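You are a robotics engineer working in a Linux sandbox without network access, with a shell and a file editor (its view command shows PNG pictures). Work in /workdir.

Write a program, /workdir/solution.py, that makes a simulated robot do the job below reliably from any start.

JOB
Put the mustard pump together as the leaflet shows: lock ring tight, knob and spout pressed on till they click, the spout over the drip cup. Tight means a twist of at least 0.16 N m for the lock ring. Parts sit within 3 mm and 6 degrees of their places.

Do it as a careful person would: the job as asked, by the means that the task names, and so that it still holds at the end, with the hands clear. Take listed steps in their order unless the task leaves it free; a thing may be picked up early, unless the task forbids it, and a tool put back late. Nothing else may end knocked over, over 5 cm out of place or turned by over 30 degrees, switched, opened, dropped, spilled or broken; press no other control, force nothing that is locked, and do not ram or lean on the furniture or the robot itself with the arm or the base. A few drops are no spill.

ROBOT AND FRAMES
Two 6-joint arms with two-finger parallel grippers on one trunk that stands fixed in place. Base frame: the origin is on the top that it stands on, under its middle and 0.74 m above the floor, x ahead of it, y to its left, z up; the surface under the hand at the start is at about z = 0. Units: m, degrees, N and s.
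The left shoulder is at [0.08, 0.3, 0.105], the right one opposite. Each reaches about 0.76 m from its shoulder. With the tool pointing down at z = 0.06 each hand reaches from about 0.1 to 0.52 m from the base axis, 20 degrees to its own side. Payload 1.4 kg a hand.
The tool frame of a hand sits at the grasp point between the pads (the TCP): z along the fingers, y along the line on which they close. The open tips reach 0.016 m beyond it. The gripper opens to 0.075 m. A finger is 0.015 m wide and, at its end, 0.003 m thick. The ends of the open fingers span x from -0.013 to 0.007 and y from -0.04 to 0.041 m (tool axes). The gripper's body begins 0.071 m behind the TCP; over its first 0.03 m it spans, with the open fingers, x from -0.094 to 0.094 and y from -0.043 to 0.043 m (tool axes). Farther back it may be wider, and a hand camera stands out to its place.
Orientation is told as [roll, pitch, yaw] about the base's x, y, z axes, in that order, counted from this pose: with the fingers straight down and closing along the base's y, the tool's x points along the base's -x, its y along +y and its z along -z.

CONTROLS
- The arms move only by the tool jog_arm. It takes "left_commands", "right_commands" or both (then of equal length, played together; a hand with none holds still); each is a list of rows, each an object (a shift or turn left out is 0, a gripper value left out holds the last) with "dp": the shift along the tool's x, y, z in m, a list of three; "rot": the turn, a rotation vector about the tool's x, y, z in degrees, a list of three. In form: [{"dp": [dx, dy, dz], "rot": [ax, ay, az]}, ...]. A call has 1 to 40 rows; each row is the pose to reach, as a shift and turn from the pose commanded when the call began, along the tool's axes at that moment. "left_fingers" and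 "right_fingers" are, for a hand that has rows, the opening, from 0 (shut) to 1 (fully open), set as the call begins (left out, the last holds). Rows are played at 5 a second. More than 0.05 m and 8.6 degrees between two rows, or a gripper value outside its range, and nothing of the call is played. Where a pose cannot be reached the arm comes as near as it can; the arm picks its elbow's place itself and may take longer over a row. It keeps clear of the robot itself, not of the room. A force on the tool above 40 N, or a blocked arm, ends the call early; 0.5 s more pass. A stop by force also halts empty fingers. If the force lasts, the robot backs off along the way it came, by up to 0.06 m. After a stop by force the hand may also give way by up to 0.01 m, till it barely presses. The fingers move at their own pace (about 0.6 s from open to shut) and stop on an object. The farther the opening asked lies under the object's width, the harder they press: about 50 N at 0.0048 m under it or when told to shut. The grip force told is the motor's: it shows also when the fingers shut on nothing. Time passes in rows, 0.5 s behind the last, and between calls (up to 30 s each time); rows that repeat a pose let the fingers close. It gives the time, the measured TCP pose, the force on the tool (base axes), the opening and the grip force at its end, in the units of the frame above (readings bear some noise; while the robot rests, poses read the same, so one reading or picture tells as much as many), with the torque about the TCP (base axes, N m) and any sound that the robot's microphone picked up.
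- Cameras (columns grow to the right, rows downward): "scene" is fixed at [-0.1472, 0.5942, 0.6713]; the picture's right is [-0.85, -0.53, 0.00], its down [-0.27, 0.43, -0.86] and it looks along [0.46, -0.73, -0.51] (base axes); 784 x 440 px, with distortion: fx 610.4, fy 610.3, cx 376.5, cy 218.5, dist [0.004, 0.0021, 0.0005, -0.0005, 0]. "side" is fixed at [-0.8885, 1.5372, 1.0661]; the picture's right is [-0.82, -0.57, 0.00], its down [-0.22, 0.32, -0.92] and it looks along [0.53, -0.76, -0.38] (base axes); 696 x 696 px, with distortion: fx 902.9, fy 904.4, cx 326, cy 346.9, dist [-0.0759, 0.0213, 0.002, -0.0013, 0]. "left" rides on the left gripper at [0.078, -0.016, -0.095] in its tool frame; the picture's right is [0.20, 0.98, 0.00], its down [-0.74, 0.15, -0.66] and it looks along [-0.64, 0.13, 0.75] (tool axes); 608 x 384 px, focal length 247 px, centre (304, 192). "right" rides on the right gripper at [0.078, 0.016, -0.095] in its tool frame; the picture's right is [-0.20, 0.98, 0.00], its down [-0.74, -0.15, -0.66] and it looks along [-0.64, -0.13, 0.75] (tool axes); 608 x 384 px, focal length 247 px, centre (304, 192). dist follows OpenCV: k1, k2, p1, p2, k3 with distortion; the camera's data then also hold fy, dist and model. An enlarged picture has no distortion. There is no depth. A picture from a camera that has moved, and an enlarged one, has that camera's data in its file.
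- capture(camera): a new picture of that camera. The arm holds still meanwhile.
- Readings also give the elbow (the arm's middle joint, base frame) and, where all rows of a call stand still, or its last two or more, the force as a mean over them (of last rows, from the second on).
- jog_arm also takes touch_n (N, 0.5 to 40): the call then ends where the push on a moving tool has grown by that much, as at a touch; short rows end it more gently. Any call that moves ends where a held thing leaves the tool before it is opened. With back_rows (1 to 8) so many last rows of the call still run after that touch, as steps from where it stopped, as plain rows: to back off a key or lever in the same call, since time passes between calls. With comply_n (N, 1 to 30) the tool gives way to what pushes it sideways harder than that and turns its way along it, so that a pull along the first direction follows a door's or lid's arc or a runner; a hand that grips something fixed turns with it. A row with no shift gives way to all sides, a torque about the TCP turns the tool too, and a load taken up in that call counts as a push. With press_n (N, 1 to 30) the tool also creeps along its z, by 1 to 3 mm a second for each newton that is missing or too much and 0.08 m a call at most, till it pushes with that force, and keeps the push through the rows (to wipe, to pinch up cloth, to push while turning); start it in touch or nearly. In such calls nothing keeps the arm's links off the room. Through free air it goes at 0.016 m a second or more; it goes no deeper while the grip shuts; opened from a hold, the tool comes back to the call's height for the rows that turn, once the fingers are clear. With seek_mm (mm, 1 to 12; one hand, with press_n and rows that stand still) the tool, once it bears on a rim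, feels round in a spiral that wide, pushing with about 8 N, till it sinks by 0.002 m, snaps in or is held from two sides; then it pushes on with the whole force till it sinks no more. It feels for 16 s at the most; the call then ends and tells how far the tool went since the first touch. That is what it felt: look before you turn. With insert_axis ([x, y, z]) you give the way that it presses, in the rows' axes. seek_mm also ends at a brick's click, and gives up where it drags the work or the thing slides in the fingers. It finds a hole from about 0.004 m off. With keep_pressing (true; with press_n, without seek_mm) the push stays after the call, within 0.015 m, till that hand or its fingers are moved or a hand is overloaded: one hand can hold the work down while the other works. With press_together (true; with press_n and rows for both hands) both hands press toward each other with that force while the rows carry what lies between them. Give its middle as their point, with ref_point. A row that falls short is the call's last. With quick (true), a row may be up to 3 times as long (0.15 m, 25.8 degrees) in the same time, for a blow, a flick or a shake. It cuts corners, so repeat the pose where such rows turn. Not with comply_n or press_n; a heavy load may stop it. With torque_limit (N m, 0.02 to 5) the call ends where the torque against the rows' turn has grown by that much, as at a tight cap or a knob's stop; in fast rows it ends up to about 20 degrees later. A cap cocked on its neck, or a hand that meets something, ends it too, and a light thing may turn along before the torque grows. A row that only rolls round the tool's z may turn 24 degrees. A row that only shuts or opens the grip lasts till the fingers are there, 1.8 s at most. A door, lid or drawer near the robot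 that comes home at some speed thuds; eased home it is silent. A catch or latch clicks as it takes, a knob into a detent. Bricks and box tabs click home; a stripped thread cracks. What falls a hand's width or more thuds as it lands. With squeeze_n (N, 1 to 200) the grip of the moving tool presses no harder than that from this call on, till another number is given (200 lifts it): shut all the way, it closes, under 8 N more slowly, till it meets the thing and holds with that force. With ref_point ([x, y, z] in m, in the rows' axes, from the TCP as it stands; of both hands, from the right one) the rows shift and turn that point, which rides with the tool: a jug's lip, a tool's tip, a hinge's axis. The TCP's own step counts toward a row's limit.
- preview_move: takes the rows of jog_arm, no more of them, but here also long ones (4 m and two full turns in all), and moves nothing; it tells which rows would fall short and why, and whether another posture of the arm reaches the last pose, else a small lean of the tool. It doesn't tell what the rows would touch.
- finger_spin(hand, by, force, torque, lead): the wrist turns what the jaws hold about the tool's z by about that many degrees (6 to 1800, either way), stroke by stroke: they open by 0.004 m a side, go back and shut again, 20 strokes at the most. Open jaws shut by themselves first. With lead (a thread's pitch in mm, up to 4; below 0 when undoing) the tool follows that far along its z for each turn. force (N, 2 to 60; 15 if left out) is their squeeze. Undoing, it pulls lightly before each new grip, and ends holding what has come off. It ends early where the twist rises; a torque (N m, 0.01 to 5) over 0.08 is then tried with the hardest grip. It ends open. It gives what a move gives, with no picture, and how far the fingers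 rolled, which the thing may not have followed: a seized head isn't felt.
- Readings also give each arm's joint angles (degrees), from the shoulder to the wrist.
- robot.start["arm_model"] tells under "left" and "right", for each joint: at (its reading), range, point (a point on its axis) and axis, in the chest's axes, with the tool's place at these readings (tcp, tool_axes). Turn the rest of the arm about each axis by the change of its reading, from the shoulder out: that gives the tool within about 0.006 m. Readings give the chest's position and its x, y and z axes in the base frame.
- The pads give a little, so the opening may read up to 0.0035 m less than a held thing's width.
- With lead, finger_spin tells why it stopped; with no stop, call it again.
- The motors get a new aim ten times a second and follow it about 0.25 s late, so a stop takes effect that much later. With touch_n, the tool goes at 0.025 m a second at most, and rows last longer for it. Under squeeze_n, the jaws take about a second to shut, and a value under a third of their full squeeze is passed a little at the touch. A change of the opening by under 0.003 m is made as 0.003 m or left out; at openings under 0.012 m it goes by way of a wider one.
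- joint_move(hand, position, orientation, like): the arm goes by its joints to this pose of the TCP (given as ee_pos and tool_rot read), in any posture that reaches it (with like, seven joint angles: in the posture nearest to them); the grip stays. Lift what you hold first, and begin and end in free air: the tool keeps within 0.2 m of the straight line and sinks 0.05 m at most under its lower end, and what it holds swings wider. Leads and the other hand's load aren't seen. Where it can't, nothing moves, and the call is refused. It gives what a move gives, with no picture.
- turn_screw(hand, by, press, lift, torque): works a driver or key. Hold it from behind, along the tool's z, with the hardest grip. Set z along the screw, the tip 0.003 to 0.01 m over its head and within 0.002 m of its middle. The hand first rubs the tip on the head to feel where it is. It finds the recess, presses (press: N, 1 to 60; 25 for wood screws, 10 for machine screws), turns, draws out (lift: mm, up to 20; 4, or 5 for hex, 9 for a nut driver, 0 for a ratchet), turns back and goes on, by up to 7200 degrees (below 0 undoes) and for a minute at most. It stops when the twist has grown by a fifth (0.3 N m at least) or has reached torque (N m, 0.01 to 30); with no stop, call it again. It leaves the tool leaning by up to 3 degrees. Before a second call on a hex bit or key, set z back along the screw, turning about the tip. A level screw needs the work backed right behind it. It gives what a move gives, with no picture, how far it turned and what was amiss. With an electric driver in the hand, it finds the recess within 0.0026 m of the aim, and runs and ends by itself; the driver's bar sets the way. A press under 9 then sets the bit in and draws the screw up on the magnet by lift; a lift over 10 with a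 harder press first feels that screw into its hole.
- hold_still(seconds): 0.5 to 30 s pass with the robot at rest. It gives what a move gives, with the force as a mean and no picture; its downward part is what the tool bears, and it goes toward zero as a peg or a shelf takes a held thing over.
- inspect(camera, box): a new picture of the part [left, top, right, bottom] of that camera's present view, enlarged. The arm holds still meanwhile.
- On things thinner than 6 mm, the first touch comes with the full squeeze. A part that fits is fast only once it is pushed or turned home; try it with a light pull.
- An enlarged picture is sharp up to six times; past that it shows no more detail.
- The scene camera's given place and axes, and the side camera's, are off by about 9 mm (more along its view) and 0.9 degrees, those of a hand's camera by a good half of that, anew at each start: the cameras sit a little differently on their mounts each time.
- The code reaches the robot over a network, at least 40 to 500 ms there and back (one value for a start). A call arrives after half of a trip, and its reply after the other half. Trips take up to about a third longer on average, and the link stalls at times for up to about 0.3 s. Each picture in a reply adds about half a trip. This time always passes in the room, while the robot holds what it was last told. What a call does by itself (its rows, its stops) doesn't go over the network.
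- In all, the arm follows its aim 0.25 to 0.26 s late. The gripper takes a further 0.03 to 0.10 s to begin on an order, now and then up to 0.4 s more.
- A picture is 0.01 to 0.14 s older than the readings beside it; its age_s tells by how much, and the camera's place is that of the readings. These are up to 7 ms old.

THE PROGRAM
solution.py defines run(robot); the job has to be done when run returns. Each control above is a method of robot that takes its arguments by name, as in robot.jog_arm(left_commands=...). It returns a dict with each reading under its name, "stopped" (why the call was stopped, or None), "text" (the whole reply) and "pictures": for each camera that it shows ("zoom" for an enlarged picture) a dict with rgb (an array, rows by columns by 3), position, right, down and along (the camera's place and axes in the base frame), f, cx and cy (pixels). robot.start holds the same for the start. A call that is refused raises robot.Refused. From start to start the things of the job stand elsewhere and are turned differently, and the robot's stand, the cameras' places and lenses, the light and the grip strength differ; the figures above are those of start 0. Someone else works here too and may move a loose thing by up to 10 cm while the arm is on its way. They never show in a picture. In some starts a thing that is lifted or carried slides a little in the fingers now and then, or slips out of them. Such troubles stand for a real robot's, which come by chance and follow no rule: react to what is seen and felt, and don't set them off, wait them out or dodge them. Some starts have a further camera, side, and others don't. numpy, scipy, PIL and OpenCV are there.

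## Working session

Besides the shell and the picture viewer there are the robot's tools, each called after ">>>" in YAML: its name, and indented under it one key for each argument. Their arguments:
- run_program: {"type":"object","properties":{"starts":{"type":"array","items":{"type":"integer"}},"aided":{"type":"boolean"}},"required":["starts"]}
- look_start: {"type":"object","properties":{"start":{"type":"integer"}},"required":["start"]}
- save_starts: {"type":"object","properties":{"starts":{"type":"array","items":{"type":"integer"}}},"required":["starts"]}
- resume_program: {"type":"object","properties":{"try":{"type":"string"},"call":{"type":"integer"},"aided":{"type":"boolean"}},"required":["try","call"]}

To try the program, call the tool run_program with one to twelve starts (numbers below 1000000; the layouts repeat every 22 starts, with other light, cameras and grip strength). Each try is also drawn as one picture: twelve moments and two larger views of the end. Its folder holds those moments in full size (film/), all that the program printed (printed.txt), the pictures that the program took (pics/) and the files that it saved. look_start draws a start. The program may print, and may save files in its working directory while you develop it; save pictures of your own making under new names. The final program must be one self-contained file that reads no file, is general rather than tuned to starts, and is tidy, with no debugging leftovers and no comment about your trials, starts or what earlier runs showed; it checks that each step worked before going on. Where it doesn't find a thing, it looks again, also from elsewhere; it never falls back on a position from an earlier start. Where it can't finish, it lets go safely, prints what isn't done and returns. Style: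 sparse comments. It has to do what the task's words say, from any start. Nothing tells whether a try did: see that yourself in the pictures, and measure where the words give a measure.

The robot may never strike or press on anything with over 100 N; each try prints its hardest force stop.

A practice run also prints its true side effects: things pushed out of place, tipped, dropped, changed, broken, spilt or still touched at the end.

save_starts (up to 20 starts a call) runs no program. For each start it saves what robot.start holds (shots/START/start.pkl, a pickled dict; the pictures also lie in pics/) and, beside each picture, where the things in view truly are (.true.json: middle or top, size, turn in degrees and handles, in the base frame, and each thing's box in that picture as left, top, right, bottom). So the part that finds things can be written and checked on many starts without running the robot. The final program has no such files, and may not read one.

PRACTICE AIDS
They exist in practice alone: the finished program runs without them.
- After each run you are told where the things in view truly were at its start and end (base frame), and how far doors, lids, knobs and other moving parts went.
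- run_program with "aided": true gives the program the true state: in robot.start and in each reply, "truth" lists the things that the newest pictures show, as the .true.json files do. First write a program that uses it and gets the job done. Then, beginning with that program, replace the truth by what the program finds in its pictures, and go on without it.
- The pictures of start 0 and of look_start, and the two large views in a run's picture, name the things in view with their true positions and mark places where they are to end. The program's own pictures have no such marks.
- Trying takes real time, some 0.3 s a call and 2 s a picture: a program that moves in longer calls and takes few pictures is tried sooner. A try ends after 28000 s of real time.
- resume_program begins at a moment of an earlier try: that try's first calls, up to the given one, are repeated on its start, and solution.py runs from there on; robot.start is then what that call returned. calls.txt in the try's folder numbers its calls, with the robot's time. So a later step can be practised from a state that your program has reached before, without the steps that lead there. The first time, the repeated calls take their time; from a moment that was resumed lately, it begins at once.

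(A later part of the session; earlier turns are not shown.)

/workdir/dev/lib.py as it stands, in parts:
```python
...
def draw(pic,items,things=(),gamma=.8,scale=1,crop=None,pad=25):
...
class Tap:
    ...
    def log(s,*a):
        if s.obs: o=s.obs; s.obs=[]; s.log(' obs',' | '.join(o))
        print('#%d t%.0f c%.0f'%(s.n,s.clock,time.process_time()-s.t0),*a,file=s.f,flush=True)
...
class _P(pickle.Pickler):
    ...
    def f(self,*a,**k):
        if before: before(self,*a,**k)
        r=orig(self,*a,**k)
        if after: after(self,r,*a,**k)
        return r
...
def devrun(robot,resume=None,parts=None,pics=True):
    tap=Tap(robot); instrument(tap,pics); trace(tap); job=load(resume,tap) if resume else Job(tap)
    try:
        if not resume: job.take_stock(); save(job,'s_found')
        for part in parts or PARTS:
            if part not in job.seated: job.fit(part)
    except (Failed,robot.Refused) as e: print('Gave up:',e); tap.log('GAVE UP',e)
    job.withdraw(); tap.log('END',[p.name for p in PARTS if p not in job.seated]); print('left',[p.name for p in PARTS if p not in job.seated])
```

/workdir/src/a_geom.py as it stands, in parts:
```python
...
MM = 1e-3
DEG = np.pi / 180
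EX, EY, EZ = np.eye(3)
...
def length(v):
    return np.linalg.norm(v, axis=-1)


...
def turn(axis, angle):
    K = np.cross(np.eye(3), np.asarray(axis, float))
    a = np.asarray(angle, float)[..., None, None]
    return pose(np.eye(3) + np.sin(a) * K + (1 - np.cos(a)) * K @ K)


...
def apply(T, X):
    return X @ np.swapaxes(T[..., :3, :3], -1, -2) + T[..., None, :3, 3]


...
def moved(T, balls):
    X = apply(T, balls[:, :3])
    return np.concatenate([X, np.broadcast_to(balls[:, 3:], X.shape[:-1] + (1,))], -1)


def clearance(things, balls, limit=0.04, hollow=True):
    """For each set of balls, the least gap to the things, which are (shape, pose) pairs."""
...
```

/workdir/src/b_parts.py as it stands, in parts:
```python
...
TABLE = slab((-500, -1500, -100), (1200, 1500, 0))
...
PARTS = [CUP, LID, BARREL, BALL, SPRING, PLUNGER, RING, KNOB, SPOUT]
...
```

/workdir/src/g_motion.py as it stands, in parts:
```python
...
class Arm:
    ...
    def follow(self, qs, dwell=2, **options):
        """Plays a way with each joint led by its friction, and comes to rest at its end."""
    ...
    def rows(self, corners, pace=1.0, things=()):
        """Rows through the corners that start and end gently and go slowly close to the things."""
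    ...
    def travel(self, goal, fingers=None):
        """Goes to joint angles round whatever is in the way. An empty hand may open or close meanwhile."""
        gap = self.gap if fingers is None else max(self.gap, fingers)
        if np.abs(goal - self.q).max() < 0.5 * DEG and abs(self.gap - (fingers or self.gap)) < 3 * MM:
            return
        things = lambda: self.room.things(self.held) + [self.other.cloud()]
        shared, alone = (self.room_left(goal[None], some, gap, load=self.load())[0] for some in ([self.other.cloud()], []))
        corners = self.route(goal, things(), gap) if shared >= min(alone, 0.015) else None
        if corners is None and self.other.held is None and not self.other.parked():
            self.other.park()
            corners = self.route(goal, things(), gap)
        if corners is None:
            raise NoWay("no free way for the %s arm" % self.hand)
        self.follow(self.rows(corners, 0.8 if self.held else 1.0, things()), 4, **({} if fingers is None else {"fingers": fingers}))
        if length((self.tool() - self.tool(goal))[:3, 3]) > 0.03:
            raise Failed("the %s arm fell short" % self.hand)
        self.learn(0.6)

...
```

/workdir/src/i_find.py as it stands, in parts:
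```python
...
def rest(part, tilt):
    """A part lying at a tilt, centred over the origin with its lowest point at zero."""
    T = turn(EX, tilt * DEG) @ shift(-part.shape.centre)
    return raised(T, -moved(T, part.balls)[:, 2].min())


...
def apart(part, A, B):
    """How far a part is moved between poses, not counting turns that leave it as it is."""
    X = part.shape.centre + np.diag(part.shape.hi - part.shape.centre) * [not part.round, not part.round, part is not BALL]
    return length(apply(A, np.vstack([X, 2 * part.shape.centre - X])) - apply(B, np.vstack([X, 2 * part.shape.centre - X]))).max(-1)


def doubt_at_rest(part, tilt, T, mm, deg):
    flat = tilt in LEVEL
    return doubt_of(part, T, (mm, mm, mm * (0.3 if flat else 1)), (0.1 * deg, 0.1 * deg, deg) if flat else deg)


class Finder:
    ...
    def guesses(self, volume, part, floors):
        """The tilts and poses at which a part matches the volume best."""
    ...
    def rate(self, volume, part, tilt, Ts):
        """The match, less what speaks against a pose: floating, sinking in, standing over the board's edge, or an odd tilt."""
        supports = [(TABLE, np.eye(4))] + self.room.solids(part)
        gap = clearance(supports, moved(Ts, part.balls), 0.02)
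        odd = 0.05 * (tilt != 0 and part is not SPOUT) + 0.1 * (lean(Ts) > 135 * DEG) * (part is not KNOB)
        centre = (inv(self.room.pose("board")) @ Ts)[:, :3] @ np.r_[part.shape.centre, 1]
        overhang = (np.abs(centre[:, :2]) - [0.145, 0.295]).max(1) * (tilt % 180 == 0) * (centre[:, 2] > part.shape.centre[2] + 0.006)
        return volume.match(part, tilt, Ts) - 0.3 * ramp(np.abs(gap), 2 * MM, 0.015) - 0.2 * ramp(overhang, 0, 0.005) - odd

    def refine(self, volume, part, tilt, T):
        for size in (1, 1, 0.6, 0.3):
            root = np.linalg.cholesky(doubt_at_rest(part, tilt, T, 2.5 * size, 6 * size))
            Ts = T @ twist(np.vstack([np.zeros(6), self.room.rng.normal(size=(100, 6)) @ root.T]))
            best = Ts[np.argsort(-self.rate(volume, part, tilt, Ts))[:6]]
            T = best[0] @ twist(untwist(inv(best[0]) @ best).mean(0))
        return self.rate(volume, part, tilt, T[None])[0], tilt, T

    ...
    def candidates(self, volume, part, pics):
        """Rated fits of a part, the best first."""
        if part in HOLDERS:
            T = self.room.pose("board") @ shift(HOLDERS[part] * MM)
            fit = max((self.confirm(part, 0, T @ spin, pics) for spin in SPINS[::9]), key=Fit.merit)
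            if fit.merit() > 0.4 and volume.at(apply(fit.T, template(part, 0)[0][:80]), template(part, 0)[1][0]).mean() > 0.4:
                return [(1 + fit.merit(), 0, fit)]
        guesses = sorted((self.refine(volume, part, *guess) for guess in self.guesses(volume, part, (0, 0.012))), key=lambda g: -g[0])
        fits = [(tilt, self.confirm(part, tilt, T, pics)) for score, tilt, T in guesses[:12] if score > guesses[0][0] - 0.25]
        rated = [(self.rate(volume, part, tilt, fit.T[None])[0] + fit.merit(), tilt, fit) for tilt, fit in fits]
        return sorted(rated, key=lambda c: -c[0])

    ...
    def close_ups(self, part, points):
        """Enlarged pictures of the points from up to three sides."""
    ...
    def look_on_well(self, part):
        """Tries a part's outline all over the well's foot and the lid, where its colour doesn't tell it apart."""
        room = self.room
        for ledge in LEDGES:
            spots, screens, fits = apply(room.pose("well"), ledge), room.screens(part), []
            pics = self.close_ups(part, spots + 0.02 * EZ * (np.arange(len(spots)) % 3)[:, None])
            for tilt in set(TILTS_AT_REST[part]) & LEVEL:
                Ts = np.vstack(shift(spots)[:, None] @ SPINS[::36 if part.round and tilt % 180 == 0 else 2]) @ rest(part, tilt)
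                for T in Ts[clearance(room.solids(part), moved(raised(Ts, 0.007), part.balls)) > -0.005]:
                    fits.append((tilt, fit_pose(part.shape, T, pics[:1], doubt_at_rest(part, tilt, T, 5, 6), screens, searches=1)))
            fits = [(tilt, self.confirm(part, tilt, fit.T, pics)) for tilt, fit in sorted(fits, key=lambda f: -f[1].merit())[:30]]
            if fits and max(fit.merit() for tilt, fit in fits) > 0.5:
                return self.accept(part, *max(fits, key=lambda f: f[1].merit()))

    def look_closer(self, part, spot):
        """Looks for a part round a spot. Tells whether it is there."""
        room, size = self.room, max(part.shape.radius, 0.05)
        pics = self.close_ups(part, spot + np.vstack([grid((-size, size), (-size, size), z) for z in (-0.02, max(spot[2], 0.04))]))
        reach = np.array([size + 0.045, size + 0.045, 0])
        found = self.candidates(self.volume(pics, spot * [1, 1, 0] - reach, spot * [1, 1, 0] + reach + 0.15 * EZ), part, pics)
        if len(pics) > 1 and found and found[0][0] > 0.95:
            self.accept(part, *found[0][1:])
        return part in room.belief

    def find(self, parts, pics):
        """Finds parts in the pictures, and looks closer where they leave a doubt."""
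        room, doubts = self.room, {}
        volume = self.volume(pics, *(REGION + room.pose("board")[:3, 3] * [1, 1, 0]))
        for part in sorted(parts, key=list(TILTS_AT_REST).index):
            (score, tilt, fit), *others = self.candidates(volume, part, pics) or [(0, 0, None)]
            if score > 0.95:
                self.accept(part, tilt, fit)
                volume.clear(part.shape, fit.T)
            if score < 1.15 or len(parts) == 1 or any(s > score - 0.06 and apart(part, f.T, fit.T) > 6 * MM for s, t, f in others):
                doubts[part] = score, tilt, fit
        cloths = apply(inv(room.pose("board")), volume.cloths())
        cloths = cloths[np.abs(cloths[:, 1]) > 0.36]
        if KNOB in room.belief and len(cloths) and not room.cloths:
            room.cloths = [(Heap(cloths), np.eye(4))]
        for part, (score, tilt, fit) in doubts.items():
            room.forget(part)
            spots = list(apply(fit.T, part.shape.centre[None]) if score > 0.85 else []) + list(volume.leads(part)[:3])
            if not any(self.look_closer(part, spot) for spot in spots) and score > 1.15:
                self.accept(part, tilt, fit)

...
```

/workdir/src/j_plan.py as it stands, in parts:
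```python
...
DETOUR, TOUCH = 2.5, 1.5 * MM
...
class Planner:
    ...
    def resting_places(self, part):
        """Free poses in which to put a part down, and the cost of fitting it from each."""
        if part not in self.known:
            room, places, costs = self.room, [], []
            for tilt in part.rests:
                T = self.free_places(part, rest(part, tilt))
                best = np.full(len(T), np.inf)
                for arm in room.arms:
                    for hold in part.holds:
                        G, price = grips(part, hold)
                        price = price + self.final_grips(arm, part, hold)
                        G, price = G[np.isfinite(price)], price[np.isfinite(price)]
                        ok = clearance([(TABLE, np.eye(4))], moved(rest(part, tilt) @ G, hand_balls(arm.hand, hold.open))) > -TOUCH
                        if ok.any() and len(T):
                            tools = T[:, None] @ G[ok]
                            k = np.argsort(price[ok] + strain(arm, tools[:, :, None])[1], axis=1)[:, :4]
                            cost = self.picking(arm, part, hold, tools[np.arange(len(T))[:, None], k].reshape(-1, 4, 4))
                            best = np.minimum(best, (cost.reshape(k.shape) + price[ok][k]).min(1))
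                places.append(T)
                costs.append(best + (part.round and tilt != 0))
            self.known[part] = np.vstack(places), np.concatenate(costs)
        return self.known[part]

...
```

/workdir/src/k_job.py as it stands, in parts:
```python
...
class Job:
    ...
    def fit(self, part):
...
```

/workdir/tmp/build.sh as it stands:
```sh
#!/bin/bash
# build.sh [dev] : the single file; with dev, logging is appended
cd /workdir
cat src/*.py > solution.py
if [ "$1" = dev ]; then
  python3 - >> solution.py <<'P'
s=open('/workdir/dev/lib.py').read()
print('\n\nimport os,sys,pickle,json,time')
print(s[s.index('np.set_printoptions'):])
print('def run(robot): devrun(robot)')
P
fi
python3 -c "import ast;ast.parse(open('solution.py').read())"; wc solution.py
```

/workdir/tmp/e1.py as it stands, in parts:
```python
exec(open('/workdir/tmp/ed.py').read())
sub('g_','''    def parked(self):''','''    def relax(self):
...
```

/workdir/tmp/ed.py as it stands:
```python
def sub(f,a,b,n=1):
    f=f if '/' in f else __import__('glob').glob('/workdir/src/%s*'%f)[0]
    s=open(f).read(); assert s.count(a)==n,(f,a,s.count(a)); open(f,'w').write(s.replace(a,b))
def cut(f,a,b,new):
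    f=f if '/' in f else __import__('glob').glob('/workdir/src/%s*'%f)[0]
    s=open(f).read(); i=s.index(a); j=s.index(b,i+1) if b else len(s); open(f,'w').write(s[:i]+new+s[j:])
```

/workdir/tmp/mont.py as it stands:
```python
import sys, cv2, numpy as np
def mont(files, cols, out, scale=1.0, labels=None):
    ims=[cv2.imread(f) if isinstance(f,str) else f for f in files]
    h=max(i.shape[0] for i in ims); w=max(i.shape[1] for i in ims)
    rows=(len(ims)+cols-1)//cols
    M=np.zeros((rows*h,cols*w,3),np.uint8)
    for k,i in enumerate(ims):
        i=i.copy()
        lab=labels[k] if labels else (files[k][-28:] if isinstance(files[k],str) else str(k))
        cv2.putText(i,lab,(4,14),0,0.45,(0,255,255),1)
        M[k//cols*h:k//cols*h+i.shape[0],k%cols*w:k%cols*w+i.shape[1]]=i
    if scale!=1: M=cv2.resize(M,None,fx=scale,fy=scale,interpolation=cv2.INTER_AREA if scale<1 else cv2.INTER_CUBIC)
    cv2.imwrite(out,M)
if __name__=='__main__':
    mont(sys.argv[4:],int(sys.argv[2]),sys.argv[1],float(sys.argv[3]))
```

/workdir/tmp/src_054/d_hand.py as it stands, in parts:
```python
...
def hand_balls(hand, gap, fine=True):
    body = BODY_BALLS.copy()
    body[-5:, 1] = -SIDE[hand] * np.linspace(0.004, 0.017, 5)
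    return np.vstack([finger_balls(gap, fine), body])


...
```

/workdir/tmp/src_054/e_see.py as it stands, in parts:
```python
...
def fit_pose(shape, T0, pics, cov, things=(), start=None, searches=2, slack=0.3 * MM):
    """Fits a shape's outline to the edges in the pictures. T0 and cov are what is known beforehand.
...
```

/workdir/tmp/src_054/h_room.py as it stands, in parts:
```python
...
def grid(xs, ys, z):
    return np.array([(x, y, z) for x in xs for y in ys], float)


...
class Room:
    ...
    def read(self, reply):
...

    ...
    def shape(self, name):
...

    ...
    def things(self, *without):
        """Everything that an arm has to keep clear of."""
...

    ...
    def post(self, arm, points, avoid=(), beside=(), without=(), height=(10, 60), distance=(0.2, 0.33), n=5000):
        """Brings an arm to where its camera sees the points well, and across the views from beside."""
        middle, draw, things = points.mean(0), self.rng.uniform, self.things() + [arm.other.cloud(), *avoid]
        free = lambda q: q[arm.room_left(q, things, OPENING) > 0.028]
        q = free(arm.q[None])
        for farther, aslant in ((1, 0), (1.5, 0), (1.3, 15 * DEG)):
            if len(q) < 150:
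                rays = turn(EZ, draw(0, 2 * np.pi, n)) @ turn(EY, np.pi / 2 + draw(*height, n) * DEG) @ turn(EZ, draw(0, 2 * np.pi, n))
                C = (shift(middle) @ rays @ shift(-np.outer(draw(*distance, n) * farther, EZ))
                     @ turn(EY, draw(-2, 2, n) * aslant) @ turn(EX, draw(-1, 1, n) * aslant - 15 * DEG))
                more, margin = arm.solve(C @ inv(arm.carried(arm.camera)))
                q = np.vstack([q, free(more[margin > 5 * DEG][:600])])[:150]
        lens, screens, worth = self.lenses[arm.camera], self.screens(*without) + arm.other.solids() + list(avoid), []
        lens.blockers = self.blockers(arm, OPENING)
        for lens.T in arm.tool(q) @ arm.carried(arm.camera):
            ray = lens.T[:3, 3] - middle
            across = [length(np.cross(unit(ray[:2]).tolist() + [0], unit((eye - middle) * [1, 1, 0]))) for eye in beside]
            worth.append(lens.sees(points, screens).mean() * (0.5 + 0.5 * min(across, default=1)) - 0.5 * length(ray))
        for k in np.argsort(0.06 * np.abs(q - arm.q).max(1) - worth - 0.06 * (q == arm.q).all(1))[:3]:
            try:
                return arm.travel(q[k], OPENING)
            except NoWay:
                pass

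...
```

```bash
cd /workdir && python3 - <<'P'
exec(open('/workdir/tmp/ed.py').read())
sub('g_','''        self.follow(self.rows(corners, 0.8 if self.held else 1.0, things()), 4, **({} if fingers is None else {"fingers": fingers}))
''','''        options = {} if fingers is None else {"fingers": fingers}
        self.follow(self.rows(corners, 0.8 if self.held else 1.0, things()), 4, **options)
''')
sub('h_','''                rays = turn(EZ, draw(0, 2 * np.pi, n)) @ turn(EY, np.pi / 2 + draw(*height, n) * DEG) @ turn(EZ, draw(0, 2 * np.pi, n))
''','''                azimuth, roll = draw(0, 2 * np.pi, (2, n))
                rays = turn(EZ, azimuth) @ turn(EY, np.pi / 2 + draw(*height, n) * DEG) @ turn(EZ, roll)
''')
sub('i_','''    return length(apply(A, np.vstack([X, 2 * part.shape.centre - X])) - apply(B, np.vstack([X, 2 * part.shape.centre - X]))).max(-1)
''','''    X = np.vstack([X, 2 * part.shape.centre - X])
    return length(apply(A, X) - apply(B, X)).max(-1)
''')
sub('i_','''        overhang = (np.abs(centre[:, :2]) - [0.145, 0.295]).max(1) * (tilt % 180 == 0) * (centre[:, 2] > part.shape.centre[2] + 0.006)
''','''        on_board = (tilt % 180 == 0) * (centre[:, 2] > part.shape.centre[2] + 0.006)
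        overhang = (np.abs(centre[:, :2]) - [0.145, 0.295]).max(1) * on_board
''')
sub('i_','''        guesses = sorted((self.refine(volume, part, *guess) for guess in self.guesses(volume, part, (0, 0.012))), key=lambda g: -g[0])
''','''        guesses = [self.refine(volume, part, *guess) for guess in self.guesses(volume, part, (0, 0.012))]
        guesses.sort(key=lambda g: -g[0])
''')
sub('i_','''                    fits.append((tilt, fit_pose(part.shape, T, pics[:1], doubt_at_rest(part, tilt, T, 5, 6), screens, searches=1)))
''','''                    cov = doubt_at_rest(part, tilt, T, 5, 6)
                    fits.append((tilt, fit_pose(part.shape, T, pics[:1], cov, screens, searches=1)))
''')
sub('i_','''        pics = self.close_ups(part, spot + np.vstack([grid((-size, size), (-size, size), z) for z in (-0.02, max(spot[2], 0.04))]))
''','''        box = np.vstack([grid((-size, size), (-size, size), z) for z in (-0.02, max(spot[2], 0.04))])
        pics = self.close_ups(part, spot + box)
''')
sub('i_','''            if score < 1.15 or len(parts) == 1 or any(s > score - 0.06 and apart(part, f.T, fit.T) > 6 * MM for s, t, f in others):
''','''            rival = any(s > score - 0.06 and apart(part, f.T, fit.T) > 6 * MM for s, t, f in others)
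            if score < 1.15 or len(parts) == 1 or rival:
''')
sub('j_','''                        ok = clearance([(TABLE, np.eye(4))], moved(rest(part, tilt) @ G, hand_balls(arm.hand, hold.open))) > -TOUCH
''','''                        hands = moved(rest(part, tilt) @ G, hand_balls(arm.hand, hold.open))
                        ok = clearance([(TABLE, np.eye(4))], hands) > -TOUCH
''')
sub('/workdir/dev/lib.py',"tap.log('END',[p.name for p in PARTS if p not in job.seated]);","tap.log('END',[p.name for p in PARTS if p not in job.seated],'mem',__import__('resource').getrusage(0).ru_maxrss>>10);")
P
tmp/build.sh dev
```

```text
  2477  16008 131007 solution.py
```

>>> run_program:
  starts: [312,334,356,304,306,323,302,303]

```text
start 312: the program ran to its end; ended at 1083 s after 543 calls; force stops 0; side effects: none; picture: runs/068_start312/film.png
truly, at the start (base frame, m): drip cup middle [0.307, -0.457, 0.028], turned 60.0 degrees; pump lid middle [0.311, 0.02, 0.029], turned 90.0 degrees; pump barrel middle [0.178, -0.083, 0.076], turned 45.0 degrees; valve ball middle [0.24, -0.32, 0.03], turned 90.0 degrees; pump spring middle [0.34, -0.08, 0.057], turned -90.0 degrees; pump plunger middle [0.462, -0.361, 0.052], turned 38.0 degrees; lock ring middle [0.232, -0.462, 0.024], turned 103.0 degrees; pump knob middle [0.381, -0.589, 0.016], turned -144.0 degrees; pump spout middle [0.316, -0.314, 0.021], turned -76.0 degrees; red napkin middle [0.431, 0.276, 0.018], its own corners [[0.449, 0.269, 0.008], [0.483, 0.195, 0.01], [0.409, 0.161, 0.001], [0.329, 0.378, 0.001]], 33% lying open; yellow t-shirt middle [0.291, -0.682, 0.032], its own corners (two of the hem, then the upper outer ends) [[0.295, -0.761, 0.001], [0.287, -0.689, 0.001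], [0.389, -0.633, 0.001], [0.214, -0.737, 0.001]], the middle of its top edge [0.313, -0.598, 0.005], 21% lying open; blue peg tin middle [0.22, 0.34, 0.015], turned -90.0 degrees; clothes peg middle [0.21, 0.245, 0.006], turned -90.0 degrees; green fry carton middle [0.32, 0.54, 0.012], turned -90.0 degrees; red fry carton middle [0.16, 0.54, 0.012], turned -90.0 degrees; mustard well middle [0.29, -0.205, 0.077], turned -90.0 degrees
truly, at the end (base frame, m): drip cup middle [0.22, -0.204, 0.04], turned -60.0 degrees; pump lid middle [0.325, -0.205, 0.151], turned -91.0 degrees; pump barrel middle [0.343, -0.205, 0.112], turned -26.0 degrees; valve ball middle [0.343, -0.206, 0.061], turned -21.0 degrees; pump spring middle [0.343, -0.206, 0.104], turned -86.0 degrees; pump plunger middle [0.343, -0.205, 0.189], turned 67.0 degrees; lock ring middle [0.343, -0.205, 0.169], turned 161.0 degrees; pump knob middle [0.343, -0.205, 0.233], turned 75.0 degrees; pump spout middle [0.252, -0.204, 0.19], turned -91.0 degrees; yellow t-shirt middle [0.291, -0.682, 0.032], its own corners (two of the hem, then the upper outer ends) [[0.295, -0.761, 0.001], [0.287, -0.689, 0.001], [0.389, -0.633, 0.001], [0.214, -0.737, 0.001]], the middle of its top edge [0.313, -0.598, 0.005], 21% lying open; green fry carton middle [0.32, 0.54, 0.012], turned -90.0 degrees; pizza box left lid wing middle [0.343, 0.735, 0.002], turned to 0.0 degrees (shut 90.0, open 0.0); pizza box lid flap middle [0.235, 0.625, 0.002], turned to 0.0 degrees (shut 90.0, open 0.0); pizza box lid middle [0.235, 0.738, 0.002], turned to 0.0 degrees (shut 90.0, open 0.0); red fry carton middle [0.16, 0.54, 0.012], turned -90.0 degrees; blue peg tin middle [0.22, 0.34, 0.015], turned -90.0 degrees
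truly, parts that move: pizza box left lid wing turns from 90 (shut) to 0 (open) degrees: 0 at the start, 0 to 0 on the way, 0 at the end; pizza box lid flap turns from 90 (shut) to 0 (open) degrees: 0 at the start, 0 to 0 on the way, 0 at the end; pizza box lid turns from 90 (shut) to 0 (open) degrees: 0 at the start, 0 to 0 on the way, 0 at the end; pizza box right lid wing turns from 90 (shut) to 0 (open) degrees: 0 at the start, 0 to 0 on the way, 0 at the end
left []

start 334: the program ran to its end; ended at 1565 s after 759 calls; force stops 0; side effects: none; picture: runs/068_start334/film.png
truly, at the start (base frame, m): drip cup middle [0.307, -0.457, 0.028], turned 60.0 degrees; pump lid middle [0.311, 0.02, 0.029], turned 90.0 degrees; pump barrel middle [0.178, -0.083, 0.076], turned 45.0 degrees; valve ball middle [0.24, -0.32, 0.03], turned 90.0 degrees; pump spring middle [0.34, -0.08, 0.057], turned -90.0 degrees; pump plunger middle [0.462, -0.361, 0.052], turned 38.0 degrees; lock ring middle [0.232, -0.462, 0.024], turned 103.0 degrees; pump knob middle [0.381, -0.589, 0.016], turned -144.0 degrees; pump spout middle [0.316, -0.314, 0.021], turned -76.0 degrees; red napkin middle [0.431, 0.276, 0.018], its own corners [[0.449, 0.269, 0.008], [0.483, 0.195, 0.01], [0.409, 0.161, 0.001], [0.329, 0.378, 0.001]], 33% lying open; yellow t-shirt middle [0.291, -0.682, 0.032], its own corners (two of the hem, then the upper outer ends) [[0.295, -0.761, 0.001], [0.287, -0.689, 0.001], [0.389, -0.633, 0.001], [0.214, -0.737, 0.001]], the middle of its top edge [0.313, -0.598, 0.005], 21% lying open; blue peg tin middle [0.22, 0.34, 0.015], turned -90.0 degrees; clothes peg middle [0.21, 0.245, 0.006], turned -90.0 degrees; green fry carton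 middle [0.32, 0.54, 0.012], turned -90.0 degrees; red fry carton middle [0.16, 0.54, 0.012], turned -90.0 degrees; mustard well middle [0.29, -0.205, 0.077], turned -90.0 degrees
truly, at the end (base frame, m): drip cup middle [0.234, -0.176, 0.04], turned 178.0 degrees; pump lid middle [0.336, -0.196, 0.151], turned -101.0 degrees; pump barrel middle [0.353, -0.199, 0.112], turned -24.0 degrees; valve ball middle [0.353, -0.199, 0.061], turned 112.0 degrees; pump spring middle [0.354, -0.198, 0.104], turned -55.0 degrees; pump plunger middle [0.354, -0.199, 0.189], turned 66.0 degrees; lock ring middle [0.354, -0.199, 0.169], turned 151.0 degrees; pump knob middle [0.354, -0.199, 0.233], turned 44.0 degrees; pump spout middle [0.265, -0.182, 0.19], turned -100.0 degrees; green fry carton middle [0.32, 0.54, 0.012], turned -90.0 degrees; yellow t-shirt middle [0.291, -0.682, 0.032], its own corners (two of the hem, then the upper outer ends) [[0.295, -0.761, 0.001], [0.287, -0.689, 0.001], [0.389, -0.633, 0.001], [0.214, -0.737, 0.001]], the middle of its top edge [0.313, -0.598, 0.005], 21% lying open; pizza box lid flap middle [0.235, 0.625, 0.002], turned to 0.0 degrees (shut 90.0, open 0.0); pizza box lid middle [0.235, 0.738, 0.002], turned to 0.0 degrees (shut 90.0, open 0.0); red fry carton middle [0.16, 0.54, 0.012], turned -90.0 degrees; blue peg tin middle [0.22, 0.34, 0.015], turned -90.0 degrees; pizza box right lid wing middle [0.127, 0.735, 0.002], turned to 0.0 degrees (shut 90.0, open 0.0)
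truly, parts that move: pizza box lid flap turns from 90 (shut) to 0 (open) degrees: 0 at the start, 0 to 0 on the way, 0 at the end; pizza box lid turns from 90 (shut) to 0 (open) degrees: 0 at the start, 0 to 0 on the way, 0 at the end; pizza box right lid wing turns from 90 (shut) to 0 (open) degrees: 0 at the start, 0 to 0 on the way, 0 at the end; pizza box left lid wing turns from 90 (shut) to 0 (open) degrees: 0 at the start, 0 to 0 on the way, 0 at the end; pizza box left back ear turns from 90 (shut) to 0 (open) degrees: 0 at the start, 0 to 0 on the way, 0 at the end
Trying the lid again: the left arm was stopped: stopped in row 13 (left hand): the held thing left the tool; the commanded pose is now the measured one
Trying the lid again: the well is not where it was
Trying the lock ring again: the lock ring does not go in
Trying the spout again: the right arm was stopped: stopped in row 8 (right hand): the held thing left the tool; the commanded pose is now the measured one
Trying the spout again: the right arm was stopped: stopped in row 11 (right hand): the held thing left the tool; the commanded pose is now the measured one
left []

start 356: the program ran to its end; ended at 1092 s after 543 calls; force stops 0; side effects: none; picture: runs/068_start356/film.png
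truly, at the start (base frame, m): drip cup middle [0.307, -0.457, 0.028], turned 60.0 degrees; pump lid middle [0.311, 0.02, 0.029], turned 90.0 degrees; pump barrel middle [0.178, -0.083, 0.076], turned 45.0 degrees; valve ball middle [0.24, -0.32, 0.03], turned 90.0 degrees; pump spring middle [0.34, -0.08, 0.057], turned -90.0 degrees; pump plunger middle [0.462, -0.361, 0.052], turned 38.0 degrees; lock ring middle [0.232, -0.462, 0.024], turned 103.0 degrees; pump knob middle [0.381, -0.589, 0.016], turned -144.0 degrees; pump spout middle [0.316, -0.314, 0.021], turned -76.0 degrees; red napkin middle [0.431, 0.276, 0.018], its own corners [[0.449, 0.269, 0.008], [0.483, 0.195, 0.01], [0.409, 0.161, 0.001], [0.329, 0.378, 0.001]], 33% lying open; yellow t-shirt middle [0.291, -0.682, 0.032], its own corners (two of the hem, then the upper outer ends) [[0.295, -0.761, 0.001], [0.287, -0.689, 0.001], [0.389, -0.633, 0.001], [0.214, -0.737, 0.001]], the middle of its top edge [0.313, -0.598, 0.005], 21% lying open; blue peg tin middle [0.22, 0.34, 0.015], turned -90.0 degrees; clothes peg middle [0.21, 0.245, 0.006], turned -90.0 degrees; green fry carton middle [0.32, 0.54, 0.012], turned -90.0 degrees; red fry carton middle [0.16, 0.54, 0.012], turned -90.0 degrees; mustard well middle [0.29, -0.205, 0.077], turned -90.0 degrees
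truly, at the end (base frame, m): drip cup middle [0.22, -0.205, 0.04], turned 165.0 degrees; pump lid middle [0.325, -0.205, 0.151], turned -91.0 degrees; pump barrel middle [0.342, -0.205, 0.112], turned -32.0 degrees; valve ball middle [0.342, -0.205, 0.061], turned 138.0 degrees; pump spring middle [0.343, -0.205, 0.104], turned -82.0 degrees; pump plunger middle [0.343, -0.206, 0.189], turned 69.0 degrees; lock ring middle [0.343, -0.206, 0.169], turned 155.0 degrees; pump knob middle [0.343, -0.206, 0.232], turned -157.0 degrees; pump spout middle [0.252, -0.204, 0.19], turned -91.0 degrees; yellow t-shirt middle [0.291, -0.682, 0.032], its own corners (two of the hem, then the upper outer ends) [[0.295, -0.761, 0.001], [0.287, -0.689, 0.001], [0.389, -0.633, 0.001], [0.214, -0.737, 0.001]], the middle of its top edge [0.313, -0.598, 0.005], 21% lying open; green fry carton middle [0.32, 0.54, 0.012], turned -90.0 degrees; pizza box lid flap middle [0.235, 0.625, 0.002], turned to 0.0 degrees (shut 90.0, open 0.0); pizza box lid middle [0.235, 0.738, 0.002], turned to 0.0 degrees (shut 90.0, open 0.0); red fry carton middle [0.16, 0.54, 0.012], turned -90.0 degrees; blue peg tin middle [0.22, 0.34, 0.015], turned -90.0 degrees; pizza box right lid wing middle [0.127, 0.735, 0.002], turned to 0.0 degrees (shut 90.0, open 0.0)
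truly, parts that move: pizza box lid flap turns from 90 (shut) to 0 (open) degrees: 0 at the start, 0 to 0 on the way, 0 at the end; pizza box lid turns from 90 (shut) to 0 (open) degrees: 0 at the start, 0 to 0 on the way, 0 at the end; pizza box right lid wing turns from 90 (shut) to 0 (open) degrees: 0 at the start, 0 to 0 on the way, 0 at the end; pizza box left lid wing turns from 90 (shut) to 0 (open) degrees: 0 at the start, 0 to 0 on the way, 0 at the end; pizza box left back ear turns from 90 (shut) to 0 (open) degrees: 0 at the start, 0 to 0 on the way, 0 at the end
left []

start 304: the program ran to its end; ended at 1005 s after 474 calls; force stops 0; side effects: none; picture: runs/068_start304/film.png
truly, at the start (base frame, m): drip cup middle [0.391, -0.31, 0.028], turned -108.0 degrees; pump lid middle [0.373, 0.069, 0.029], turned -54.0 degrees; pump barrel middle [0.194, -0.011, 0.076], turned 136.0 degrees; valve ball middle [0.24, -0.32, 0.03], turned 90.0 degrees; pump spring middle [0.34, -0.08, 0.057], turned -90.0 degrees; pump plunger middle [0.444, -0.056, 0.052], turned -147.0 degrees; lock ring middle [0.153, -0.409, 0.018], turned 33.0 degrees; pump knob middle [0.285, -0.496, 0.028], turned -68.0 degrees; pump spout middle [0.297, -0.413, 0.021], turned -66.0 degrees; red napkin middle [0.431, 0.276, 0.018], its own corners [[0.449, 0.269, 0.008], [0.483, 0.195, 0.01], [0.409, 0.161, 0.001], [0.329, 0.378, 0.001]], 33% lying open; blue peg tin middle [0.22, 0.34, 0.015], turned -90.0 degrees; yellow t-shirt middle [0.291, -0.682, 0.032], its own corners (two of the hem, then the upper outer ends) [[0.295, -0.761, 0.001], [0.287, -0.689, 0.001], [0.389, -0.633, 0.001], [0.214, -0.737, 0.001]], the middle of its top edge [0.313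, -0.598, 0.005], 21% lying open; clothes peg middle [0.21, 0.245, 0.006], turned -90.0 degrees; green fry carton middle [0.32, 0.54, 0.012], turned -90.0 degrees; red fry carton middle [0.16, 0.54, 0.012], turned -90.0 degrees; mustard well middle [0.29, -0.205, 0.077], turned -90.0 degrees
truly, at the end (base frame, m): drip cup middle [0.22, -0.205, 0.04], turned 136.0 degrees; pump lid middle [0.325, -0.206, 0.151], turned -91.0 degrees; pump barrel middle [0.342, -0.206, 0.112], turned 92.0 degrees; valve ball middle [0.342, -0.206, 0.061], turned 85.0 degrees; pump spring middle [0.343, -0.206, 0.104], turned -85.0 degrees; pump plunger middle [0.343, -0.206, 0.189], turned -160.0 degrees; lock ring middle [0.343, -0.206, 0.169], turned -120.0 degrees; pump knob middle [0.343, -0.206, 0.233], turned -9.0 degrees; pump spout middle [0.253, -0.205, 0.19], turned -91.0 degrees; green fry carton middle [0.32, 0.54, 0.012], turned -90.0 degrees; yellow t-shirt middle [0.291, -0.682, 0.032], its own corners (two of the hem, then the upper outer ends) [[0.295, -0.761, 0.001], [0.287, -0.689, 0.001], [0.389, -0.633, 0.001], [0.214, -0.737, 0.001]], the middle of its top edge [0.313, -0.598, 0.005], 21% lying open; pizza box left lid wing middle [0.343, 0.735, 0.002], turned to 0.0 degrees (shut 90.0, open 0.0); pizza box lid flap middle [0.235, 0.625, 0.002], turned to 0.0 degrees (shut 90.0, open 0.0); pizza box lid middle [0.235, 0.738, 0.002], turned to 0.0 degrees (shut 90.0, open 0.0); red fry carton middle [0.16, 0.54, 0.012], turned -90.0 degrees; pizza box left back ear middle [0.353, 0.857, 0.002], turned to 0.0 degrees (shut 90.0, open 0.0)
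truly, parts that move: pizza box left lid wing turns from 90 (shut) to 0 (open) degrees: 0 at the start, 0 to 0 on the way, 0 at the end; pizza box lid flap turns from 90 (shut) to 0 (open) degrees: 0 at the start, 0 to 0 on the way, 0 at the end; pizza box lid turns from 90 (shut) to 0 (open) degrees: 0 at the start, 0 to 0 on the way, 0 at the end; pizza box left back ear turns from 90 (shut) to 0 (open) degrees: 0 at the start, 0 to 0 on the way, 0 at the end
left []

start 306: the program ran to its end; ended at 1108 s after 522 calls; force stops 0; side effects: none; picture: runs/068_start306/film.png
truly, at the start (base frame, m): drip cup middle [0.504, -0.308, 0.028], turned 34.0 degrees; pump lid middle [0.464, 0.144, 0.029], turned 156.0 degrees; pump barrel middle [0.31, 0.076, 0.076], turned -174.0 degrees; valve ball middle [0.29, -0.22, 0.03], turned 90.0 degrees; pump spring middle [0.39, 0.02, 0.057], turned -90.0 degrees; pump plunger middle [0.49, -0.11, 0.052], turned -103.0 degrees; lock ring middle [0.263, -0.383, 0.024], turned 109.0 degrees; pump knob middle [0.389, -0.42, 0.018], turned -25.0 degrees; pump spout middle [0.407, -0.27, 0.021], turned -54.0 degrees; red napkin middle [0.481, 0.376, 0.018], its own corners [[0.499, 0.369, 0.008], [0.533, 0.295, 0.01], [0.459, 0.261, 0.001], [0.379, 0.478, 0.001]], 33% lying open; clothes peg middle [0.26, 0.345, 0.006], turned -90.0 degrees; mustard well middle [0.34, -0.105, 0.077], turned -90.0 degrees; blue peg tin middle [0.27, 0.44, 0.015], turned -90.0 degrees; blue drying board middle [0.375, -0.105, 0.019], turned -90.0 degrees; yellow t-shirt middle [0.341, -0.582, 0.032], its own corners (two of the hem, then the upper outer ends) [[0.345, -0.661, 0.001], [0.337, -0.589, 0.001],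 [0.439, -0.533, 0.001], [0.264, -0.637, 0.001]], the middle of its top edge [0.363, -0.498, 0.005], 21% lying open; pump leaflet middle [0.66, -0.105, 0.133], turned -90.0 degrees
truly, at the end (base frame, m): drip cup middle [0.27, -0.104, 0.04], turned -75.0 degrees; pump lid middle [0.375, -0.104, 0.151], turned -90.0 degrees; pump barrel middle [0.394, -0.104, 0.112], turned 157.0 degrees; valve ball middle [0.394, -0.104, 0.061], turned 69.0 degrees; pump spring middle [0.395, -0.103, 0.104], turned -68.0 degrees; pump plunger middle [0.394, -0.104, 0.189], turned -171.0 degrees; lock ring middle [0.393, -0.104, 0.169], turned 159.0 degrees; pump knob middle [0.394, -0.104, 0.232], turned 141.0 degrees; pump spout middle [0.303, -0.104, 0.19], turned -90.0 degrees; yellow t-shirt middle [0.341, -0.582, 0.032], its own corners (two of the hem, then the upper outer ends) [[0.345, -0.661, 0.001], [0.337, -0.589, 0.001], [0.439, -0.533, 0.001], [0.264, -0.637, 0.001]], the middle of its top edge [0.363, -0.498, 0.005], 21% lying open; green fry carton middle [0.37, 0.64, 0.012], turned -90.0 degrees; blue peg tin middle [0.27, 0.44, 0.015], turned -90.0 degrees; red napkin middle [0.481, 0.376, 0.018], its own corners [[0.499, 0.369, 0.008], [0.533, 0.295, 0.01], [0.459, 0.261, 0.001], [0.379, 0.478, 0.001]], 33% lying open; clothes peg middle [0.26, 0.345, 0.006], turned -90.0 degrees
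truly, parts that move: pizza box left back ear turns from 90 (shut) to 0 (open) degrees: 0 at the start, 0 to 0 on the way, 0 at the end; pizza box left lid wing turns from 90 (shut) to 0 (open) degrees: 0 at the start, 0 to 0 on the way, 0 at the end; pizza box lid flap turns from 90 (shut) to 0 (open) degrees: 0 at the start, 0 to 0 on the way, 0 at the end
left []

start 323: the program ran to its end; ended at 966 s after 471 calls; force stops 0; side effects: none; picture: runs/068_start323/film.png
truly, at the start (base frame, m): drip cup middle [0.445, -0.365, 0.028], turned -44.0 degrees; pump lid middle [0.345, 0.037, 0.029], turned 165.0 degrees; pump barrel middle [0.152, -0.066, 0.064], turned -124.0 degrees; valve ball middle [0.24, -0.32, 0.03], turned 90.0 degrees; pump spring middle [0.34, -0.08, 0.057], turned -90.0 degrees; pump plunger middle [0.354, -0.416, 0.052], turned -159.0 degrees; lock ring middle [0.189, -0.394, 0.024], turned 26.0 degrees; pump knob middle [0.444, -0.588, 0.016], turned 99.0 degrees; pump spout middle [0.338, -0.375, 0.051], turned -90.0 degrees; red napkin middle [0.431, 0.276, 0.018], its own corners [[0.449, 0.269, 0.008], [0.483, 0.195, 0.01], [0.409, 0.161, 0.001], [0.329, 0.378, 0.001]], 33% lying open; blue peg tin middle [0.22, 0.34, 0.015], turned -90.0 degrees; yellow t-shirt middle [0.291, -0.682, 0.032], its own corners (two of the hem, then the upper outer ends) [[0.295, -0.761, 0.001], [0.287, -0.689, 0.001], [0.389, -0.633, 0.001], [0.214, -0.737, 0.001]], the middle of its top edge [0.313, -0.598, 0.005], 21% lying open; green fry carton middle [0.32, 0.54, 0.012], turned -90.0 degrees; mustard well middle [0.29, -0.205, 0.077], turned -90.0 degrees; blue drying board middle [0.325, -0.205, 0.019], turned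 -90.0 degrees
truly, at the end (base frame, m): drip cup middle [0.219, -0.205, 0.04], turned -154.0 degrees; pump lid middle [0.325, -0.205, 0.151], turned -91.0 degrees; pump barrel middle [0.342, -0.205, 0.112], turned 156.0 degrees; pump spring middle [0.341, -0.205, 0.104], turned -80.0 degrees; pump plunger middle [0.342, -0.205, 0.189], turned -139.0 degrees; lock ring middle [0.343, -0.205, 0.169], turned -23.0 degrees; pump knob middle [0.342, -0.205, 0.233], turned 77.0 degrees; pump spout middle [0.252, -0.204, 0.19], turned -91.0 degrees; green fry carton middle [0.32, 0.54, 0.012], turned -90.0 degrees; yellow t-shirt middle [0.291, -0.682, 0.032], its own corners (two of the hem, then the upper outer ends) [[0.295, -0.761, 0.001], [0.287, -0.689, 0.001], [0.389, -0.633, 0.001], [0.214, -0.737, 0.001]], the middle of its top edge [0.313, -0.598, 0.005], 21% lying open; red napkin middle [0.431, 0.276, 0.018], its own corners [[0.449, 0.269, 0.008], [0.483, 0.195, 0.01], [0.409, 0.161, 0.001], [0.329, 0.378, 0.001]], 33% lying open; blue peg tin middle [0.22, 0.34, 0.015], turned -90.0 degrees; box leaflet middle [0.569, 0.89, 0.133], turned -90.0 degrees; mustard well middle [0.29, -0.205, 0.077], turned -90.0 degrees
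truly, parts that move: pizza box lid turns from 90 (shut) to 0 (open) degrees: 0 at the start, 0 to 0 on the way, 0 at the end; pizza box lid flap turns from 90 (shut) to 0 (open) degrees: 0 at the start, 0 to 0 on the way, 0 at the end; pizza box left lid wing turns from 90 (shut) to 0 (open) degrees: 0 at the start, 0 to 0 on the way, 0 at the end
left []

start 302: the program ran to its end; ended at 1036 s after 490 calls; force stops 1, the hardest at 40 N; side effects: none; picture: runs/068_start302/film.png
truly, at the start (base frame, m): drip cup middle [0.436, -0.447, 0.028], turned -142.0 degrees; pump lid middle [0.437, 0.055, 0.029], turned -90.0 degrees; pump barrel middle [0.26, 0.051, 0.076], turned 116.0 degrees; valve ball middle [0.29, -0.27, 0.03], turned 90.0 degrees; pump spring middle [0.39, -0.03, 0.057], turned -90.0 degrees; pump plunger middle [0.483, -0.193, 0.052], turned 67.0 degrees; lock ring middle [0.214, -0.344, 0.02], turned 101.0 degrees; pump knob middle [0.449, -0.325, 0.028], turned 104.0 degrees; pump spout middle [0.357, -0.337, 0.021], turned -28.0 degrees; red napkin middle [0.481, 0.326, 0.018], its own corners [[0.499, 0.319, 0.008], [0.533, 0.245, 0.01], [0.459, 0.211, 0.001], [0.379, 0.428, 0.001]], 33% lying open; mustard well middle [0.34, -0.155, 0.077], turned -90.0 degrees; clothes peg middle [0.26, 0.295, 0.006], turned -90.0 degrees; blue drying board middle [0.375, -0.155, 0.019], turned -90.0 degrees; blue peg tin middle [0.27, 0.39, 0.015], turned -90.0 degrees; pump leaflet middle [0.656, -0.151, 0.133], turned -90.0 degrees; green fry carton middle [0.37, 0.59, 0.012], turned -90.0 degrees
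truly, at the end (base frame, m): drip cup middle [0.271, -0.155, 0.04], turned 108.0 degrees; pump lid middle [0.375, -0.155, 0.151], turned -91.0 degrees; pump barrel middle [0.394, -0.155, 0.112], turned 85.0 degrees; valve ball middle [0.394, -0.155, 0.061], turned 132.0 degrees; pump spring middle [0.394, -0.156, 0.104], turned -79.0 degrees; pump plunger middle [0.393, -0.155, 0.189], turned 52.0 degrees; lock ring middle [0.393, -0.155, 0.169], turned -12.0 degrees; pump knob middle [0.393, -0.155, 0.233], turned 131.0 degrees; pump spout middle [0.303, -0.155, 0.19], turned -89.0 degrees; yellow t-shirt middle [0.341, -0.632, 0.032], its own corners (two of the hem, then the upper outer ends) [[0.345, -0.711, 0.001], [0.337, -0.639, 0.001], [0.439, -0.583, 0.001], [0.264, -0.687, 0.001]], the middle of its top edge [0.363, -0.548, 0.005], 21% lying open; blue peg tin middle [0.27, 0.39, 0.015], turned -90.0 degrees; red napkin middle [0.481, 0.326, 0.018], its own corners [[0.499, 0.319, 0.008], [0.533, 0.245, 0.01], [0.459, 0.211, 0.001], [0.379, 0.428, 0.001]], 33% lying open; clothes peg middle [0.26, 0.295, 0.006], turned -90.0 degrees
truly, parts that move: pizza box lid flap turns from 90 (shut) to 0 (open) degrees: 0 at the start, 0 to 0 on the way, 0 at the end; pizza box left lid wing turns from 90 (shut) to 0 (open) degrees: 0 at the start, 0 to 0 on the way, 0 at the end
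Trying the spring again: the right arm was stopped: stopped in row 26 (right hand): the force on the tool passed its limit at 40 N (the readings are from after the stop) (hand on the other arm); the commanded pose is now the measured one
Trying the spring again: the left arm was stopped: out of reach
left []

start 303: the program ran to its end; ended at 1331 s after 571 calls; force stops 0; side effects: none; picture: runs/068_start303/film.png
truly, at the start (base frame, m): drip cup middle [0.511, -0.218, 0.028], turned -55.0 degrees; pump lid middle [0.48, 0.145, 0.026], turned 91.0 degrees; pump barrel middle [0.161, 0.091, 0.018], turned 69.0 degrees; valve ball middle [0.29, -0.27, 0.03], turned 90.0 degrees; pump spring middle [0.39, -0.03, 0.057], turned -90.0 degrees; pump plunger middle [0.565, -0.101, 0.035], turned -128.0 degrees; lock ring middle [0.323, -0.484, 0.012], turned 34.0 degrees; pump knob middle [0.483, -0.36, 0.028], turned -63.0 degrees; pump spout middle [0.41, -0.277, 0.021], turned 26.0 degrees; red napkin middle [0.481, 0.326, 0.018], its own corners [[0.499, 0.319, 0.008], [0.533, 0.245, 0.01], [0.459, 0.211, 0.001], [0.379, 0.428, 0.001]], 33% lying open; mustard well middle [0.34, -0.155, 0.077], turned -90.0 degrees; clothes peg middle [0.26, 0.295, 0.006], turned -90.0 degrees; blue drying board middle [0.375, -0.155, 0.019], turned -90.0 degrees; blue peg tin middle [0.27, 0.39, 0.015], turned -90.0 degrees; pump leaflet middle [0.664, -0.188, 0.133], turned -89.0 degrees; green fry carton middle [0.37, 0.59, 0.012], turned -90.0 degrees
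truly, at the end (base frame, m): drip cup middle [0.27, -0.154, 0.04], turned -165.0 degrees; pump lid middle [0.375, -0.154, 0.151], turned -90.0 degrees; pump barrel middle [0.393, -0.155, 0.112], turned -7.0 degrees; valve ball middle [0.393, -0.155, 0.061], turned 129.0 degrees; pump spring middle [0.393, -0.154, 0.104], turned -84.0 degrees; pump plunger middle [0.393, -0.154, 0.189], turned -111.0 degrees; lock ring middle [0.393, -0.155, 0.169], turned 93.0 degrees; pump knob middle [0.393, -0.154, 0.233], turned -34.0 degrees; pump spout middle [0.303, -0.153, 0.19], turned -92.0 degrees; yellow t-shirt middle [0.341, -0.632, 0.032], its own corners (two of the hem, then the upper outer ends) [[0.345, -0.711, 0.001], [0.337, -0.639, 0.001], [0.439, -0.583, 0.001], [0.264, -0.687, 0.001]], the middle of its top edge [0.363, -0.548, 0.005], 21% lying open; green fry carton middle [0.37, 0.59, 0.012], turned -90.0 degrees; blue peg tin middle [0.27, 0.39, 0.015], turned -90.0 degrees; red napkin middle [0.481, 0.326, 0.018], its own corners [[0.499, 0.319, 0.008], [0.533, 0.245, 0.01], [0.459, 0.211, 0.001], [0.379, 0.428, 0.001]], 33% lying open; clothes peg middle [0.26, 0.295, 0.006], turned -90.0 degrees
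truly, parts that move: pizza box lid flap turns from 90 (shut) to 0 (open) degrees: 0 at the start, 0 to 0 on the way, 0 at the end; pizza box left lid wing turns from 90 (shut) to 0 (open) degrees: 0 at the start, 0 to 0 on the way, 0 at the end; pizza box lid turns from 90 (shut) to 0 (open) degrees: 0 at the start, 0 to 0 on the way, 0 at the end
Trying the drip cup again: the right arm was stopped: stopped in row 13 (right hand): the held thing left the tool; the commanded pose is now the measured one
Trying the barrel again: the right arm was stopped: out of reach
Trying the barrel again: the right arm was stopped: out of reach
left []
```

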